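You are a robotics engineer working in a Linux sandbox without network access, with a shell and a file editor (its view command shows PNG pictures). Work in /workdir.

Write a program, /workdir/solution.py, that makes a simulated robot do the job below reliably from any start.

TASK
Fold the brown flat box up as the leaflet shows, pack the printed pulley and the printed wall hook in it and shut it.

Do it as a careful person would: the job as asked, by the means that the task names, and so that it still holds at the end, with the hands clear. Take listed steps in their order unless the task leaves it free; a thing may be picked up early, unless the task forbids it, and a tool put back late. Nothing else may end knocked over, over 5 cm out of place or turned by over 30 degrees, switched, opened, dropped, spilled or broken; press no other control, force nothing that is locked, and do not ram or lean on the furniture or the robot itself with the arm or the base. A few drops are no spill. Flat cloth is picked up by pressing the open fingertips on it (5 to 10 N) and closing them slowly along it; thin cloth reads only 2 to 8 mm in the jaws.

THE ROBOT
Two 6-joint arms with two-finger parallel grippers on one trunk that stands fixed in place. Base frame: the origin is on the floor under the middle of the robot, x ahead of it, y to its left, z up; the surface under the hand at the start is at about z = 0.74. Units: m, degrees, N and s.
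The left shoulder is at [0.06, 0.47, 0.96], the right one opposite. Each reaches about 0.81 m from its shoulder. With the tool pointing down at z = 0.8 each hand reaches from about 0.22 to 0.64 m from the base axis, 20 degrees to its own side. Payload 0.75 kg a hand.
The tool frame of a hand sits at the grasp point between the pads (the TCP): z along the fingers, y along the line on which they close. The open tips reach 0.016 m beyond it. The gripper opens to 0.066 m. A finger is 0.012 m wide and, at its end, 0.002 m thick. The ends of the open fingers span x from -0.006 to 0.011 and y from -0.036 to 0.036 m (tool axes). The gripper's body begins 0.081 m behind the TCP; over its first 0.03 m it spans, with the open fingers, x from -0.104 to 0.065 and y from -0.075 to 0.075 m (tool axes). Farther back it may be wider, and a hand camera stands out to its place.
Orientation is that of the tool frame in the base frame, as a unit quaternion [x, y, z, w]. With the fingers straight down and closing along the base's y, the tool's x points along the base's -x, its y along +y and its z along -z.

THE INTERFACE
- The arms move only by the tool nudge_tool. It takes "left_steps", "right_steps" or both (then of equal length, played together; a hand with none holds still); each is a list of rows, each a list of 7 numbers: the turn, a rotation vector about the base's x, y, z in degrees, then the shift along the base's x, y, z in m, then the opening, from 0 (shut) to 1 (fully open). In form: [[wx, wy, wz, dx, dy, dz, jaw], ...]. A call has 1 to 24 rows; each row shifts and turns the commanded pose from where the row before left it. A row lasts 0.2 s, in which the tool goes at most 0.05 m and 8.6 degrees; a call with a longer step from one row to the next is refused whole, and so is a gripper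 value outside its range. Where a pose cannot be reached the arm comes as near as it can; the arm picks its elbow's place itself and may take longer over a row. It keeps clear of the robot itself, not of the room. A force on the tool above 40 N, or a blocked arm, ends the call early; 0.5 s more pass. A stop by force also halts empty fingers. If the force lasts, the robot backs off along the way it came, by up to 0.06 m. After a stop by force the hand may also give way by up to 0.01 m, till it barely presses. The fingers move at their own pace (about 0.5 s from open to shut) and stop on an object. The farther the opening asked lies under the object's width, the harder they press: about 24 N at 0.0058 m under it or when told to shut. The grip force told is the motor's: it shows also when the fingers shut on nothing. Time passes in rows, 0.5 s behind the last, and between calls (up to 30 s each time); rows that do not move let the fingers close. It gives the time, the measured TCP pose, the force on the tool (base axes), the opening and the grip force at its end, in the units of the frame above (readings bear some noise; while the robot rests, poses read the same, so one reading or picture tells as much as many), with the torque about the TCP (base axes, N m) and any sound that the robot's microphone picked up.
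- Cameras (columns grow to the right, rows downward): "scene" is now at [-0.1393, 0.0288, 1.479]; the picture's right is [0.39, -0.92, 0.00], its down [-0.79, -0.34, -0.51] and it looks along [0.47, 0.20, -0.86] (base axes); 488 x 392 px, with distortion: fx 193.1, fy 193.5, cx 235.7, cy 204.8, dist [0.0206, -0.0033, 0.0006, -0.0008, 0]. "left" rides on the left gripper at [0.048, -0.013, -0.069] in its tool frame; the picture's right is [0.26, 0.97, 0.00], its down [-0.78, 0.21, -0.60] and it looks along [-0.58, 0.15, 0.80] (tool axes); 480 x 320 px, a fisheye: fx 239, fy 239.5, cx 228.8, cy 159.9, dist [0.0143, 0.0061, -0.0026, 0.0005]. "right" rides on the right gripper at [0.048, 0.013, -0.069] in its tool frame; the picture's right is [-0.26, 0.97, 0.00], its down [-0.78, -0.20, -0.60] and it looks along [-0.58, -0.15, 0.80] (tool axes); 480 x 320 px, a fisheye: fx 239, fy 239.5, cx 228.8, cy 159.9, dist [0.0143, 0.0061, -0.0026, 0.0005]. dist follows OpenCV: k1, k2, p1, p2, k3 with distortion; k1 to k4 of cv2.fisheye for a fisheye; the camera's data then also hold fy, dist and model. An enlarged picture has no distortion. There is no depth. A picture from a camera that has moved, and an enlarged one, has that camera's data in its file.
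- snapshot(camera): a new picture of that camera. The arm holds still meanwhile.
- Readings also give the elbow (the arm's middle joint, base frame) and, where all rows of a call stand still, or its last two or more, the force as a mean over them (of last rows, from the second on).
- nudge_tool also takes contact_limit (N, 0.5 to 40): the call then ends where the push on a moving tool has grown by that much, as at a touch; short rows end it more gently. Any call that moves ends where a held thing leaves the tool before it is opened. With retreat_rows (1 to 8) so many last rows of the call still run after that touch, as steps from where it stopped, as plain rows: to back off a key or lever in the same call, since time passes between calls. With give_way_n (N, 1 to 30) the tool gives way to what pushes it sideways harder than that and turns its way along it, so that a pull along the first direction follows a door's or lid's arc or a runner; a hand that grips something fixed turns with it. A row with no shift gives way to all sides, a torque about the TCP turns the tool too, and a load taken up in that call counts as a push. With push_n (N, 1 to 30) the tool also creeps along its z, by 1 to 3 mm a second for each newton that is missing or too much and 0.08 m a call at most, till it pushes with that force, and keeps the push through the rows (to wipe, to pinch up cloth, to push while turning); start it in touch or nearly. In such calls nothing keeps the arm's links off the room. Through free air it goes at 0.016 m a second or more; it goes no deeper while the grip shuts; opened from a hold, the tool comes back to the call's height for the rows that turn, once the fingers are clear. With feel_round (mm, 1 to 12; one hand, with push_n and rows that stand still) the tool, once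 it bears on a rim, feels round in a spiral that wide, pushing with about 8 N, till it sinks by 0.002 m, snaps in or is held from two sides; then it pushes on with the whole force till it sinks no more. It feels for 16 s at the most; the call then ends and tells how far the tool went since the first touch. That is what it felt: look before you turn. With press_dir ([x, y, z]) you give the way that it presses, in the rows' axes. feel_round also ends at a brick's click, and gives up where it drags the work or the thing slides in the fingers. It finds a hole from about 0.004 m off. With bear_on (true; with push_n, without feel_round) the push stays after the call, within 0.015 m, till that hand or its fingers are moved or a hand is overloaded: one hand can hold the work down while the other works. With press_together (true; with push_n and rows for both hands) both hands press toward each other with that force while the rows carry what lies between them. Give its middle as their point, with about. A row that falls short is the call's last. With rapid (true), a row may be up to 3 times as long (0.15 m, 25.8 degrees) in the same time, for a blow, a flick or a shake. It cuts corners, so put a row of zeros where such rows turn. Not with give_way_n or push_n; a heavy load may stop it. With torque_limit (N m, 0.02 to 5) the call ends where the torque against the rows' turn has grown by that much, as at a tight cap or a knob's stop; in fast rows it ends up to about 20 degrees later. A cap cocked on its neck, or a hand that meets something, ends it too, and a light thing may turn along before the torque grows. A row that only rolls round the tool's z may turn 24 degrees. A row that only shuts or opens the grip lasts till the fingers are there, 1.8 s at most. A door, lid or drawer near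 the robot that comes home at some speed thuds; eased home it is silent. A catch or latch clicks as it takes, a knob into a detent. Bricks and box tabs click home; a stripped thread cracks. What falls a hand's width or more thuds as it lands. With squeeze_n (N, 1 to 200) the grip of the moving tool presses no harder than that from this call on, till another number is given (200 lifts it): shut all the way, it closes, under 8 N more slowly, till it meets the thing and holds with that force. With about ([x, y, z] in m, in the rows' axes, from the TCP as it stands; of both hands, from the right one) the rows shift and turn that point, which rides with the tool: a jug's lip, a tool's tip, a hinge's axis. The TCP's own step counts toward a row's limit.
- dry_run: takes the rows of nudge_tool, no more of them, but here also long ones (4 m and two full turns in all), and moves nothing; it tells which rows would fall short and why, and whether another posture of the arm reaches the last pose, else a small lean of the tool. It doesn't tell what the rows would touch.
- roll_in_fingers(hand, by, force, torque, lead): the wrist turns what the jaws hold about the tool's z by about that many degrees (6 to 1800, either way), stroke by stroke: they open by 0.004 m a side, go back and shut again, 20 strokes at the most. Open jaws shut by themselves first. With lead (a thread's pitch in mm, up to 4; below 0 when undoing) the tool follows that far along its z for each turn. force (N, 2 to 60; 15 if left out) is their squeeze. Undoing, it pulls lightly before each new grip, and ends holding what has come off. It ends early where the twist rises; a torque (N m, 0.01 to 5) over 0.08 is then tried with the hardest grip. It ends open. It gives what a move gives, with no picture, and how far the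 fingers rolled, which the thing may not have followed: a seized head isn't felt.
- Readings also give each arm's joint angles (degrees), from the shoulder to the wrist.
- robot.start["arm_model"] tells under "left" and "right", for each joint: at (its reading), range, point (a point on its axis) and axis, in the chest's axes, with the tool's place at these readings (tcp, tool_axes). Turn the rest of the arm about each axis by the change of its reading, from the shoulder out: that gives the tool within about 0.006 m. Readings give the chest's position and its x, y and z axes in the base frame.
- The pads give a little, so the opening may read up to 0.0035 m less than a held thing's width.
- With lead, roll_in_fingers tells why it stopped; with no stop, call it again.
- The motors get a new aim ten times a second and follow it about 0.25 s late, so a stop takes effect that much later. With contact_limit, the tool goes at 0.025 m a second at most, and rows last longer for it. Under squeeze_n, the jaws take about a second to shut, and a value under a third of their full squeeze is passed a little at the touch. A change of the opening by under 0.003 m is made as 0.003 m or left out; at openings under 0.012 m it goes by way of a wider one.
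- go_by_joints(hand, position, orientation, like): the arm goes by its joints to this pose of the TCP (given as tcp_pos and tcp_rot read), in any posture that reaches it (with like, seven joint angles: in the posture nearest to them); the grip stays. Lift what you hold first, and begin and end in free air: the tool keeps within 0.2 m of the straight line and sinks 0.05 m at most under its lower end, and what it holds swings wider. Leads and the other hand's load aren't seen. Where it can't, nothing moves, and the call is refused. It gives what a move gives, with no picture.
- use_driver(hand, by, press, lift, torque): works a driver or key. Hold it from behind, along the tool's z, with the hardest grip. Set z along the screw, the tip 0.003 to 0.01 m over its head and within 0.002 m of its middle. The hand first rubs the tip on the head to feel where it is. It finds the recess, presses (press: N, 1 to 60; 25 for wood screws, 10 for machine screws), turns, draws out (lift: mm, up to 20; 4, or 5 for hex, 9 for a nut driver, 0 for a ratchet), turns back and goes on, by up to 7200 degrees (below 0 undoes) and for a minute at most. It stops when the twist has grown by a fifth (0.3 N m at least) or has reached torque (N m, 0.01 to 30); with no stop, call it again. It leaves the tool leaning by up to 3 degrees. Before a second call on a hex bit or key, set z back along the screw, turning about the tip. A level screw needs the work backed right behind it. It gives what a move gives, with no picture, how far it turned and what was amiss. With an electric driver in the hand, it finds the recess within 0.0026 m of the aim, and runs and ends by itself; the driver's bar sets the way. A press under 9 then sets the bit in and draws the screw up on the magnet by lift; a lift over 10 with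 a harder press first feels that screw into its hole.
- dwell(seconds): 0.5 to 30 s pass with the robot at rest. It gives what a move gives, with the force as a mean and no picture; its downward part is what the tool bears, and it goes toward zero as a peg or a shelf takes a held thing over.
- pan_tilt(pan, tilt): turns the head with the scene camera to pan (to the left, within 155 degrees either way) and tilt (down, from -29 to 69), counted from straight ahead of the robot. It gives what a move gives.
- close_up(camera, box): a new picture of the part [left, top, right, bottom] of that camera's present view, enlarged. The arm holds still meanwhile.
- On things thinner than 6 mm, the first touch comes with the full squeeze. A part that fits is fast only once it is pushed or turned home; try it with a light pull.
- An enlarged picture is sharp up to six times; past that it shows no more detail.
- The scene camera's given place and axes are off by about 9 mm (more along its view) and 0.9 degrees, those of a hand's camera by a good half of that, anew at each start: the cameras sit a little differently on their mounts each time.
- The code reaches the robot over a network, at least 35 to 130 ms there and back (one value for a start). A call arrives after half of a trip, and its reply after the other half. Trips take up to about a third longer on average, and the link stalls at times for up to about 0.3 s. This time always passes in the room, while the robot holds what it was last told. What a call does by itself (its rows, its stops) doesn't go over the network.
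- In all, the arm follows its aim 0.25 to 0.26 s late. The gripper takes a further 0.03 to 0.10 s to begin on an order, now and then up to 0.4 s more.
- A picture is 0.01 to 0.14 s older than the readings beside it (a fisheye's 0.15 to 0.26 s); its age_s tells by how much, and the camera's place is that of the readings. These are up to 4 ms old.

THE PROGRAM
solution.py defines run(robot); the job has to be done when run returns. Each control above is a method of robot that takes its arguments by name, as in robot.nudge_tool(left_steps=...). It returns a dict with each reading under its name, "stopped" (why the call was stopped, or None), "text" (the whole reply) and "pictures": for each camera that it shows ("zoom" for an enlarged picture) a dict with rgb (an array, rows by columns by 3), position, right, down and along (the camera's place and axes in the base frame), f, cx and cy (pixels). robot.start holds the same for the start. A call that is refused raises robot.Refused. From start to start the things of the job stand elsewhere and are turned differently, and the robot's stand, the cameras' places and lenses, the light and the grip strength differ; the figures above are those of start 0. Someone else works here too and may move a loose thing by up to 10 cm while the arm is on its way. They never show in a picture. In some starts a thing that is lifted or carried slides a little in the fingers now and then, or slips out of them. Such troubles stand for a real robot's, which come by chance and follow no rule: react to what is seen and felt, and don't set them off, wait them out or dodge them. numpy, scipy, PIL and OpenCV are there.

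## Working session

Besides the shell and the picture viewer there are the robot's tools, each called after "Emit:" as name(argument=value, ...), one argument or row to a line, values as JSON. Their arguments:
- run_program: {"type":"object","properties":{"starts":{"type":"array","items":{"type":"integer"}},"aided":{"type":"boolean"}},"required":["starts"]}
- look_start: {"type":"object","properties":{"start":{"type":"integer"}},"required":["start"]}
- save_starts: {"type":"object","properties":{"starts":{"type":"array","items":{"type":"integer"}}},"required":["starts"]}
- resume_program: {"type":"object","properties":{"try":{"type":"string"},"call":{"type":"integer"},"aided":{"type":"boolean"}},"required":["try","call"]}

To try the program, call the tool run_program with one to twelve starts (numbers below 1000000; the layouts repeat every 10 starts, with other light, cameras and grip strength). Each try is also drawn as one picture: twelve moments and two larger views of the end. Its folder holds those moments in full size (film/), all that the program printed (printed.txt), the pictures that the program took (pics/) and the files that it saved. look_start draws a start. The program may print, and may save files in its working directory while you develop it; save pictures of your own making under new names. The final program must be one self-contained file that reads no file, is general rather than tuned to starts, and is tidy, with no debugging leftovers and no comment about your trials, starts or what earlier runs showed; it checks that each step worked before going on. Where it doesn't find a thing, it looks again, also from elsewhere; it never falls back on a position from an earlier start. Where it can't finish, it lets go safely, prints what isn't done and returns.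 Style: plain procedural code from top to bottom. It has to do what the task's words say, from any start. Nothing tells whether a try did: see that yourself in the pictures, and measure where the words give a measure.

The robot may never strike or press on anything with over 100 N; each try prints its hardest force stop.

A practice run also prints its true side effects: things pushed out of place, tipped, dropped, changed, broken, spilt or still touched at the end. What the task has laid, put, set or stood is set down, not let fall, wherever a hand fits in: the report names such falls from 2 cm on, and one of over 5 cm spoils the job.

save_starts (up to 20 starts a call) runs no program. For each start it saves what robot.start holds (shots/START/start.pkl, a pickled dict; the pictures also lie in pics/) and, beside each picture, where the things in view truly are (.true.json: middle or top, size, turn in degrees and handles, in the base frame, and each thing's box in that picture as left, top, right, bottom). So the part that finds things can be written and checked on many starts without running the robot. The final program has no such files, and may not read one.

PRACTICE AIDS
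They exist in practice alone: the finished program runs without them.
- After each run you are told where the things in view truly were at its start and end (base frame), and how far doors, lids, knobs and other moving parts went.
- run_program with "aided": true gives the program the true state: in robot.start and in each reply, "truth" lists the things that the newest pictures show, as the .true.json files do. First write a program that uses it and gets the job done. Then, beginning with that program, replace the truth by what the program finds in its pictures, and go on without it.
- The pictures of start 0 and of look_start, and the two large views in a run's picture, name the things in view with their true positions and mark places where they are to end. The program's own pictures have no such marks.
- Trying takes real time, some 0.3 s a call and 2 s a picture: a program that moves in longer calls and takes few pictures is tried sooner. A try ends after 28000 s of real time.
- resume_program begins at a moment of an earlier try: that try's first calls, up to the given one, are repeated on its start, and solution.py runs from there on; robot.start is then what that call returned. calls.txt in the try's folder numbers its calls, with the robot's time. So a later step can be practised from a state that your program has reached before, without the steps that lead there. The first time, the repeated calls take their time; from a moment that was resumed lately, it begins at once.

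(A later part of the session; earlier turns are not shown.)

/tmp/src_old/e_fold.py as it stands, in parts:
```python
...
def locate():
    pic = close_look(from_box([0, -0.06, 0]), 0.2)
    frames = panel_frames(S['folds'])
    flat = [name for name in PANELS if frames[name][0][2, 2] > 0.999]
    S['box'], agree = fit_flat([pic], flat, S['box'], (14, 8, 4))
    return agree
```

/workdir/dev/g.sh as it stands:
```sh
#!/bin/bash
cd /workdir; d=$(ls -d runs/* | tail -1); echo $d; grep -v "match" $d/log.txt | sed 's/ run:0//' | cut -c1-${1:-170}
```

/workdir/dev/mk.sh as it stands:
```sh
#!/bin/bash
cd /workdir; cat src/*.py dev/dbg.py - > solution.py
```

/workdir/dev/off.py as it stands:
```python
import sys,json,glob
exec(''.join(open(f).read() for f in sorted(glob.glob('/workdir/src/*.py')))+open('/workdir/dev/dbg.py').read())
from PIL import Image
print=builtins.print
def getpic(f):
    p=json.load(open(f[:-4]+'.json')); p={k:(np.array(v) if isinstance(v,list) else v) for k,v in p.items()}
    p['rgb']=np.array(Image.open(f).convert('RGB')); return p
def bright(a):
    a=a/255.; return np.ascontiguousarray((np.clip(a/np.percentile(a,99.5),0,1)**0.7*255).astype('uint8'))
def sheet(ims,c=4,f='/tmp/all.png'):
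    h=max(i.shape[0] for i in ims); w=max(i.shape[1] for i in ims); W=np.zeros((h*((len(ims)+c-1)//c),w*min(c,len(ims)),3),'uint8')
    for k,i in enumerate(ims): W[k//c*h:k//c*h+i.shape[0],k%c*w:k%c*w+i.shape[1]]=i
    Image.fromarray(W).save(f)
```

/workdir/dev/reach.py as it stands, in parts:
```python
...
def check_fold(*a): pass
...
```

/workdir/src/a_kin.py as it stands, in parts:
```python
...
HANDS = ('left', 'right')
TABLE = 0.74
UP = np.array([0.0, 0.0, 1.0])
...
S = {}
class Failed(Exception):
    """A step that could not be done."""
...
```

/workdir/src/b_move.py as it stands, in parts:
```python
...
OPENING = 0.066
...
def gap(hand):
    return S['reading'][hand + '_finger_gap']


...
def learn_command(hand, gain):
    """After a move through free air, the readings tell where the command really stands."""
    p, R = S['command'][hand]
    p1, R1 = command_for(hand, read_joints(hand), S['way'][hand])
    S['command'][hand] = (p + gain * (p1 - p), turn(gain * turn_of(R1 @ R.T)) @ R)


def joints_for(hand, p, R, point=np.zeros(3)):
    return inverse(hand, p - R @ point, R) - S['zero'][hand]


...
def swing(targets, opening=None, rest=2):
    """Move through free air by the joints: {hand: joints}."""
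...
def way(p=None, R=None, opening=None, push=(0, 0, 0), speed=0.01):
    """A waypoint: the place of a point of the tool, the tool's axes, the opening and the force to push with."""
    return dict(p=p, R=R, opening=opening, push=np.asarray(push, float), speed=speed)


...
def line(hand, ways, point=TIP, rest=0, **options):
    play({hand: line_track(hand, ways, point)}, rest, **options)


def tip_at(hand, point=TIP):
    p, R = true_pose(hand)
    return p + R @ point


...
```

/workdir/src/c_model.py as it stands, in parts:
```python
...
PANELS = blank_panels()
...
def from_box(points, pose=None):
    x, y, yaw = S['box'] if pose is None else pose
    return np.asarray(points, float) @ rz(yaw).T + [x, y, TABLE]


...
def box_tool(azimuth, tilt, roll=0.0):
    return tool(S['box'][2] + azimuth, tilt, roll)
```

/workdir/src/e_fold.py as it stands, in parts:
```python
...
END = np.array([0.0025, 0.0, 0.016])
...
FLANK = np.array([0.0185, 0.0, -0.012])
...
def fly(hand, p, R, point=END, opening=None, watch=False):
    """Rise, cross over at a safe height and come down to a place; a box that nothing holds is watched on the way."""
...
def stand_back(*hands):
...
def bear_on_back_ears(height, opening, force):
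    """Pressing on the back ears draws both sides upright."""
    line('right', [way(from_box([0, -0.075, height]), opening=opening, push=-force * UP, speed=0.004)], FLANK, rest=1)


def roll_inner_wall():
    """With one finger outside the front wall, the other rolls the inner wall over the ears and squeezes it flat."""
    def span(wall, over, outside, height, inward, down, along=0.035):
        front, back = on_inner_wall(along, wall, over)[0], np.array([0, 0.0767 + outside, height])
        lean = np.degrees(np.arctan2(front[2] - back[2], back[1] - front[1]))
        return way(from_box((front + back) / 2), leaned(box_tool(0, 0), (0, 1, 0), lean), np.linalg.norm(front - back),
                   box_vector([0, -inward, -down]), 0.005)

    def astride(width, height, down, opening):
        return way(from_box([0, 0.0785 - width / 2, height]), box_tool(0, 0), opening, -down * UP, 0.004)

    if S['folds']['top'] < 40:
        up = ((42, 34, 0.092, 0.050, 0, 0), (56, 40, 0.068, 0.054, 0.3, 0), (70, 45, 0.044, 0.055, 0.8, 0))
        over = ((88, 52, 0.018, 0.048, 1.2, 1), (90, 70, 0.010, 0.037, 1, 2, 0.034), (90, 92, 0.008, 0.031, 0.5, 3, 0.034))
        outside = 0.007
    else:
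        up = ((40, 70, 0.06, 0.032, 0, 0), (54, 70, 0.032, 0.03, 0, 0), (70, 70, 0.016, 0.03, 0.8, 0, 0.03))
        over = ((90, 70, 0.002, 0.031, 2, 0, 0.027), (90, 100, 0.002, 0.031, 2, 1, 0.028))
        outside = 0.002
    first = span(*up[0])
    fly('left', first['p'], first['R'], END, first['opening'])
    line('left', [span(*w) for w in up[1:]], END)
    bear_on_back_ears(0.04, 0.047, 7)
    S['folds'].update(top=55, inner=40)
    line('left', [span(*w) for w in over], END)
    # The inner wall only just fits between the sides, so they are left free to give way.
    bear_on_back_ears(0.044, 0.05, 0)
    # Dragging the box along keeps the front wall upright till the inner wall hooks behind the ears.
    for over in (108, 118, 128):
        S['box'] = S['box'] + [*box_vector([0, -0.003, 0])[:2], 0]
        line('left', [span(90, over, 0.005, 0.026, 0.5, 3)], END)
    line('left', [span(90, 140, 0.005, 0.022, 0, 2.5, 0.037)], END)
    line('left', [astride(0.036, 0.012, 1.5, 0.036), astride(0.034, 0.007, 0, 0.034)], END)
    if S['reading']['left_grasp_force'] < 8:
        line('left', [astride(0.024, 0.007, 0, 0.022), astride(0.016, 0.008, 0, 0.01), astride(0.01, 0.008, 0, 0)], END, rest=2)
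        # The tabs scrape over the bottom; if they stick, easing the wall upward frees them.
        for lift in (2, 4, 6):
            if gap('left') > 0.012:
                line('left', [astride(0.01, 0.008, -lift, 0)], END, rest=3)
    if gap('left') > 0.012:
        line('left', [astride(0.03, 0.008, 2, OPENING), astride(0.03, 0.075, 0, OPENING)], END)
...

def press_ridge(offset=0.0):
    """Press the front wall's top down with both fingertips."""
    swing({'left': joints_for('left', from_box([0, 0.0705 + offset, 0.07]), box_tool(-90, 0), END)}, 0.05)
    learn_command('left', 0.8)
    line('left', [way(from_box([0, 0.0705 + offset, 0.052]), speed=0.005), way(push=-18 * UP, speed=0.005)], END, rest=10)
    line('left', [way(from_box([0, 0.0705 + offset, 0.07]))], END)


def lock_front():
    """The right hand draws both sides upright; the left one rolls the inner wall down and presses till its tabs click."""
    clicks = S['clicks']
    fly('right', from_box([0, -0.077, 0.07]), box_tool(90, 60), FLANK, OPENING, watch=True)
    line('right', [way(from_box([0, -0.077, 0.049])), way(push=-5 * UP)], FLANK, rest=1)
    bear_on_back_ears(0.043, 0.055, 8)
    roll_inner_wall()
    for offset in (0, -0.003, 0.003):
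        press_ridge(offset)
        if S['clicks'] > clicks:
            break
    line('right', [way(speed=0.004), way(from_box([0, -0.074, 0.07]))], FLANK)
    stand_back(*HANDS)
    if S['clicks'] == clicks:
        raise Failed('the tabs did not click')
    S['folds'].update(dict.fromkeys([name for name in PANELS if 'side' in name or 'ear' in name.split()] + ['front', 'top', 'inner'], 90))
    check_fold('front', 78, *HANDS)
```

Emit:
resume_program(
  try="074_start7",
  call=307,
  aided=true,
)

```text
start 7: the program ran to its end; ended at 540 s after 11 calls; force stops 0; side effects: print box is still touched; print box front is still touched; print box inner is still touched; picture: runs/087_start7/film.png
truly, at the start (base frame, m): brown flat box middle [0.483, 0.05, 0.742], turned 164.0 degrees; printed pulley middle [0.656, 0.1, 0.749], turned 90.0 degrees; brown flat box inside top [0.483, 0.048, 0.743], turned 164.0 degrees; printed wall hook middle [0.639, -0.081, 0.749], turned -109.0 degrees; brown flat box lid middle [0.429, -0.139, 0.741], turned to 0.0 degrees (shut 90.0, open 0.0); brown flat box lid flap middle [0.404, -0.226, 0.741], turned to 0.0 degrees (shut 90.0, open 0.0); brown flat box right lid wing middle [0.337, -0.115, 0.741], turned to 0.0 degrees (shut 90.0, open 0.0); brown flat box left lid wing middle [0.52, -0.168, 0.741], turned to 0.0 degrees (shut 90.0, open 0.0); brown flat box back wall middle [0.456, -0.047, 0.741], turned to -0.0 degrees (shut 90.0, open 0.0); brown flat box right back ear middle [0.354, -0.017, 0.742], turned to 0.0 degrees (shut 90.0, open 0.0); brown flat box right side middle [0.382, 0.079, 0.742], turned to 0.0 degrees (shut 90.0, open 0.0); brown flat box right front ear middle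 [0.41, 0.178, 0.741], turned to 0.0 degrees (shut 90.0, open 0.0); brown flat box left back ear middle [0.557, -0.075, 0.742], turned to 0.0 degrees (shut 90.0, open 0.0); brown flat box front wall middle [0.511, 0.147, 0.741], turned to 0.0 degrees (shut 90.0, open 0.0); brown flat box wall top middle [0.519, 0.173, 0.741], turned to 0.0 degrees (shut 90.0, open 0.0); pin cap middle [0.375, 0.345, 0.746], turned 90.0 degrees
truly, at the end (base frame, m): brown flat box middle [0.425, 0.075, 0.742], turned 178.0 degrees; printed pulley middle [0.66, 0.097, 0.749], turned 91.0 degrees; brown flat box inside top [0.425, 0.073, 0.744], turned 178.0 degrees; printed wall hook middle [0.639, -0.081, 0.749], turned -109.0 degrees; brown flat box inner wall middle [0.427, 0.132, 0.77], turned to 55.2 degrees (shut 90.0, open 0.0); brown flat box front wall middle [0.428, 0.152, 0.766], turned to 88.1 degrees (shut 90.0, open 0.0); brown flat box wall top middle [0.428, 0.149, 0.789], turned to 91.4 degrees (shut 90.0, open 0.0); brown flat box left back ear middle [0.477, -0.001, 0.767], turned to 88.7 degrees (shut 90.0, open 0.0); brown flat box right back ear middle [0.367, 0.002, 0.767], turned to 86.3 degrees (shut 90.0, open 0.0); brown flat box back wall middle [0.421, -0.026, 0.743], turned to -0.6 degrees (shut 90.0, open 0.0); brown flat box left side middle [0.507, 0.071, 0.766], turned to 89.2 degrees (shut 90.0, open 0.0); brown flat box right side middle [0.343, 0.078, 0.766], turned to 89.2 degrees (shut 90.0, open 0.0); brown flat box lid middle [0.417, -0.122, 0.742], turned to -0.4 degrees (shut 90.0, open 0.0); brown flat box left lid wing middle [0.512, -0.128, 0.742], turned to 0.3 degrees (shut 90.0, open 0.0); brown flat box right lid wing middle [0.322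, -0.121, 0.742], turned to 0.5 degrees (shut 90.0, open 0.0); gear crank middle [0.445, 0.372, 0.754], turned -90.0 degrees
truly, parts that move: brown flat box lid turns from 90 (shut) to 0 (open) degrees: 0 at the start, -1.6 to 0 on the way, -0.4 at the end; brown flat box lid flap turns from 90 (shut) to 0 (open) degrees: 0 at the start, 0 to 0 on the way, 0 at the end; brown flat box right lid wing turns from 90 (shut) to 0 (open) degrees: 0 at the start, 0 to 0.5 on the way, 0.5 at the end; brown flat box left lid wing turns from 90 (shut) to 0 (open) degrees: 0 at the start, 0 to 0.3 on the way, 0.3 at the end; brown flat box back wall turns from 90 (shut) to 0 (open) degrees: -0 at the start, -3.1 to -0 on the way, -0.6 at the end; brown flat box right back ear turns from 90 (shut) to 0 (open) degrees: 0 at the start, 0 to 87 on the way, 86.3 at the end; brown flat box right side turns from 90 (shut) to 0 (open) degrees: 0 at the start, 0 to 89.8 on the way, 89.2 at the end; brown flat box right front ear turns from 90 (shut) to 0 (open) degrees: 0 at the start, 0 to 90.5 on the way, 89.5 at the end
```

```bash
cd /workdir; dev/g.sh; ls runs/087*/pics | tail; grep -n -A3 "^30[6789]" runs/086*/calls.txt | cut -c1-400 | head -20
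```

```text
runs/087_start7
308 l [0 62 14] e [0 2 -2] F [-15 15 7] g35.9/1 box [-1 4 1] 0/0 sF=90 F=89.5 T=92.6 I=51.6
310 l [2 61 9] e [2 0 -3] F [-5 5 7] g36.2/3 box [-0 3 1] 0/0 fF=90 F=88.4 T=94.4 I=50.2
   ! 312 ['stopped in row 1 (left hand): the held thing left the tool; the commanded pose is now the measured one']
313 l [1 62 6] e [1 1 -4] F [1 1 2] g30.7/8 box [-1 -1 6] 0/3 fN=89 F=88.1 T=94.3 I=58.8 B=-3 L=-2
315 l [-1 63 4] e [-1 1 -3] F [-1 2 5] g34.3/6 box [-2 3 2] 0/1 F=88.1 T=91.4 I=55.2 B=-1
317 l [-1 63 3] e [-1 1 -4] F [-2 2 6] g34.3/5 box [-2 3 2] 0/0 F=88.1 T=91.4 I=55.2
355_left.json
355_left.png
357_left.json
357_left.png
360_left.json
360_left.png
362_left.json
362_left.png
364_left.json
364_left.png
306:306 531.7 s nudge_tool
307:307 532.7 s nudge_tool
308:308 535.5 s nudge_tool
309:309 537.8 s nudge_tool
310-310 539.8 s nudge_tool
311-311 542.1 s nudge_tool
312-312 543.9 s nudge_tool
```

```bash
cd /workdir; python3 - <<'E'
p='src/e_fold.py'; s=open(p).read()
a=s.index("    line('left', [astride(0.036, 0.012, 1.5, 0.036)"); b=s.index("def press_ridge")
s=s[:a]+'''

def astride_front(width, height, down, opening=None):
    """The left hand's fingers upright, one on each side of the front wall and the inner wall."""
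    return way(from_box([0, 0.0785 - width / 2, height]), box_tool(0, 0), width if opening is None else opening, -down * UP, 0.004)


def close_inner_wall():
    """Squeeze the inner wall flat by its very end, then ease the grip and stroke it down so that its tabs find their slots."""
    clicks = S['clicks']
    line('left', [astride_front(0.036, 0.012, 1.5), astride_front(0.032, 0.008, 1)], END, rest=1)
    if tip_at('left', END)[2] > TABLE + 0.009:
        line('left', [astride_front(0.032, 0.007, 3.5)], END, rest=1)
    if S['reading']['left_grasp_force'] < 12:
        line('left', [astride_front(0.022, 0.007, 1), astride_front(0.014, 0.007, 1, 0.01), astride_front(0.01, 0.007, 1, 0)], END, rest=2)
        for lift in (0, 0, 2, 4):
            if 0.0095 < gap('left') < 0.026:
                line('left', [astride_front(0.01, 0.007, -lift, gap('left') + 0.003)], END, rest=8)
                line('left', [astride_front(0.01, 0.007, -lift, 0)], END, rest=2)
    closed = 0.007 < gap('left') < 0.011
    for _ in range(3):
        if closed and S['clicks'] == clicks:
            line('left', [astride_front(0.01, 0.007, 1, 0.013)], END, rest=2, squeeze_n=6)
            line('left', [astride_front(0.01, 0.007, 1, 0)], END, rest=4)
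            line('left', [astride_front(0.01, 0.003, 10, 0)], END, rest=3)
    line('left', [astride_front(0.01, 0.006, 2, 0.016), astride_front(0, 0.008, 0, OPENING)], END)
    line('left', [dict(astride_front(0, 0.08, 0, OPENING), speed=0.01)], END, squeeze_n=200)
    if not closed:
        raise Failed('the inner wall jammed')


'''+s[b:]
a=s.index("    def astride(width, height, down, opening):"); b=s.index("    if S['folds']['top'] < 40:")
s=s[:a]+s[b:]
s=s.replace("the other rolls the inner wall over the ears and squeezes it flat.","the other rolls the inner wall over the ears.")
a=s.index("def press_ridge"); b=s.index("    if S['clicks'] == clicks:\n        raise Failed('the tabs")
s=s[:a]+'''def press_ridge(offset):
    """Press the front wall's top down with both fingertips."""
    above = from_box([0, 0.0705 + offset, 0.07])
    swing({'left': joints_for('left', above, box_tool(-90, 0), END)}, 0.05)
    learn_command('left', 0.8)
    line('left', [way(above - 0.018 * UP, speed=0.005), way(push=-18 * UP, speed=0.005)], END, rest=10)
    line('left', [way(above)], END)


def lock_front():
    """The right hand draws both sides upright; the left one rolls the inner wall down and presses till its tabs click."""
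    clicks = S['clicks']
    fly('right', from_box([0, -0.077, 0.07]), box_tool(90, 60), FLANK, OPENING, watch=True)
    line('right', [way(from_box([0, -0.077, 0.049])), way(push=-5 * UP)], FLANK, rest=1)
    bear_on_back_ears(0.043, 0.055, 8)
    roll_inner_wall()
    close_inner_wall()
    line('right', [way(speed=0.004), way(from_box([0, -0.074, 0.07]))], FLANK)
    stand_back(*HANDS)
    before = dict(S['folds'])
    S['folds'].update(dict.fromkeys([name for name in PANELS if 'side' in name or 'ear' in name.split()] + ['front', 'top', 'inner'], 90))
    try:
        check_fold('front', 78, *HANDS)
        locate()
        fly('left', from_box([0, 0.0705, 0.07]), box_tool(-90, 0), END, 0.05, watch=True)
        for offset in (0, -0.003, 0.003):
            press_ridge(offset)
            if S['clicks'] > clicks:
                return stand_back('left')
        raise Failed('the tabs did not click')
    except Failed:
        S['folds'] = before
        raise
'''
open(p,'w').write(s)
E
tail -75 src/e_fold.py | head -30
```

```text
    line('left', [span(*w) for w in up[1:]], END)
    bear_on_back_ears(0.04, 0.047, 7)
    S['folds'].update(top=55, inner=40)
    line('left', [span(*w) for w in over], END)
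    # The inner wall only just fits between the sides, so they are left free to give way.
    bear_on_back_ears(0.044, 0.05, 0)
    # Dragging the box along keeps the front wall upright till the inner wall hooks behind the ears.
    for over in (108, 118, 128):
        S['box'] = S['box'] + [*box_vector([0, -0.003, 0])[:2], 0]
        line('left', [span(90, over, 0.005, 0.026, 0.5, 3)], END)
    line('left', [span(90, 140, 0.005, 0.022, 0, 2.5, 0.037)], END)


def astride_front(width, height, down, opening=None):
    """The left hand's fingers upright, one on each side of the front wall and the inner wall."""
    return way(from_box([0, 0.0785 - width / 2, height]), box_tool(0, 0), width if opening is None else opening, -down * UP, 0.004)


def close_inner_wall():
    """Squeeze the inner wall flat by its very end, then ease the grip and stroke it down so that its tabs find their slots."""
    clicks = S['clicks']
    line('left', [astride_front(0.036, 0.012, 1.5), astride_front(0.032, 0.008, 1)], END, rest=1)
    if tip_at('left', END)[2] > TABLE + 0.009:
        line('left', [astride_front(0.032, 0.007, 3.5)], END, rest=1)
    if S['reading']['left_grasp_force'] < 12:
        line('left', [astride_front(0.022, 0.007, 1), astride_front(0.014, 0.007, 1, 0.01), astride_front(0.01, 0.007, 1, 0)], END, rest=2)
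        for lift in (0, 0, 2, 4):
            if 0.0095 < gap('left') < 0.026:
                line('left', [astride_front(0.01, 0.007, -lift, gap('left') + 0.003)], END, rest=8)
                line('left', [astride_front(0.01, 0.007, -lift, 0)], END, rest=2)
```

```bash
cd /workdir; python3 - <<'E'
p='src/e_fold.py'; s=open(p).read()
a=s.index("def press_ridge")
s=s[:a]+'''def press_ridge():
    """Press the front wall's top down with both fingertips till the tabs click."""
    locate()
    for y in (0.0705, 0.0675, 0.0735):
        fly('left', from_box([0, y, 0.07]), box_tool(-90, 0), END, 0.05, watch=True)
        line('left', [way(from_box([0, y, 0.052]), speed=0.005), way(push=-18 * UP, speed=0.005)], END, rest=10)
        line('left', [way(from_box([0, y, 0.07]))], END)
        if S['clicks']:
            break
    stand_back('left')


def lock_front():
    if S['folds']['front'] < 75:
        roll_inner_wall()
    else:
        above = astride_front(0.036, 0.07, 0)
        fly('left', above['p'], above['R'], END, above['opening'], watch=True)
    close_inner_wall()
    stand_back(*HANDS)
    S['folds'].update(front=90)
    check_fold('front', 75, *HANDS)
    press_ridge()
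    check_fold('front', 75, *HANDS)
    if not S['clicks']:
        raise Failed('the tabs did not click')
    S['folds'].update(dict.fromkeys([name for name in PANELS if 'side' in name or 'ear' in name.split()] + ['top', 'inner'], 90))
'''
s=s.replace('''    first = span(*up[0])
    fly('left', first['p'], first['R'], END, first['opening'])
''','''    fly('right', from_box([0, -0.077, 0.07]), box_tool(90, 60), FLANK, OPENING, watch=True)
    line('right', [way(from_box([0, -0.077, 0.049])), way(push=-5 * UP)], FLANK, rest=1)
    bear_on_back_ears(0.043, 0.055, 8)
    first = span(*up[0])
    fly('left', first['p'], first['R'], END, first['opening'])
''')
s=s.replace('''    """With one finger outside the front wall, the other rolls the inner wall over the ears."""''','''    """The right hand draws the sides upright; with one finger outside the front wall, the left one rolls the inner wall in."""''')
s=s.replace('''    clicks = S['clicks']
    line('left', [astride_front(0.036''','''    line('left', [astride_front(0.036''')
s=s.replace("if closed and S['clicks'] == clicks:","if closed and not S['clicks']:")
open(p,'w').write(s)
E
dev/mk.sh </dev/null; python3 dev/reach.py 5
```

```text
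Traceback (most recent call last):
  File "/workdir/dev/reach.py", line 46, in <module>
    for i in sys.argv[1:]: print(trial(int(i)))
                                 ~~~~~^^^^^^^^
  File "/workdir/dev/reach.py", line 39, in trial
    n0=len(REC[i]); st[2](*st[3:]); worst.append(min(r[0] for r in REC[i][n0:]))
                    ~~~~~^^^^^^^^^
  File "<string>", line 1165, in lock_front
  File "<string>", line 1144, in close_inner_wall
Failed: the inner wall jammed
```

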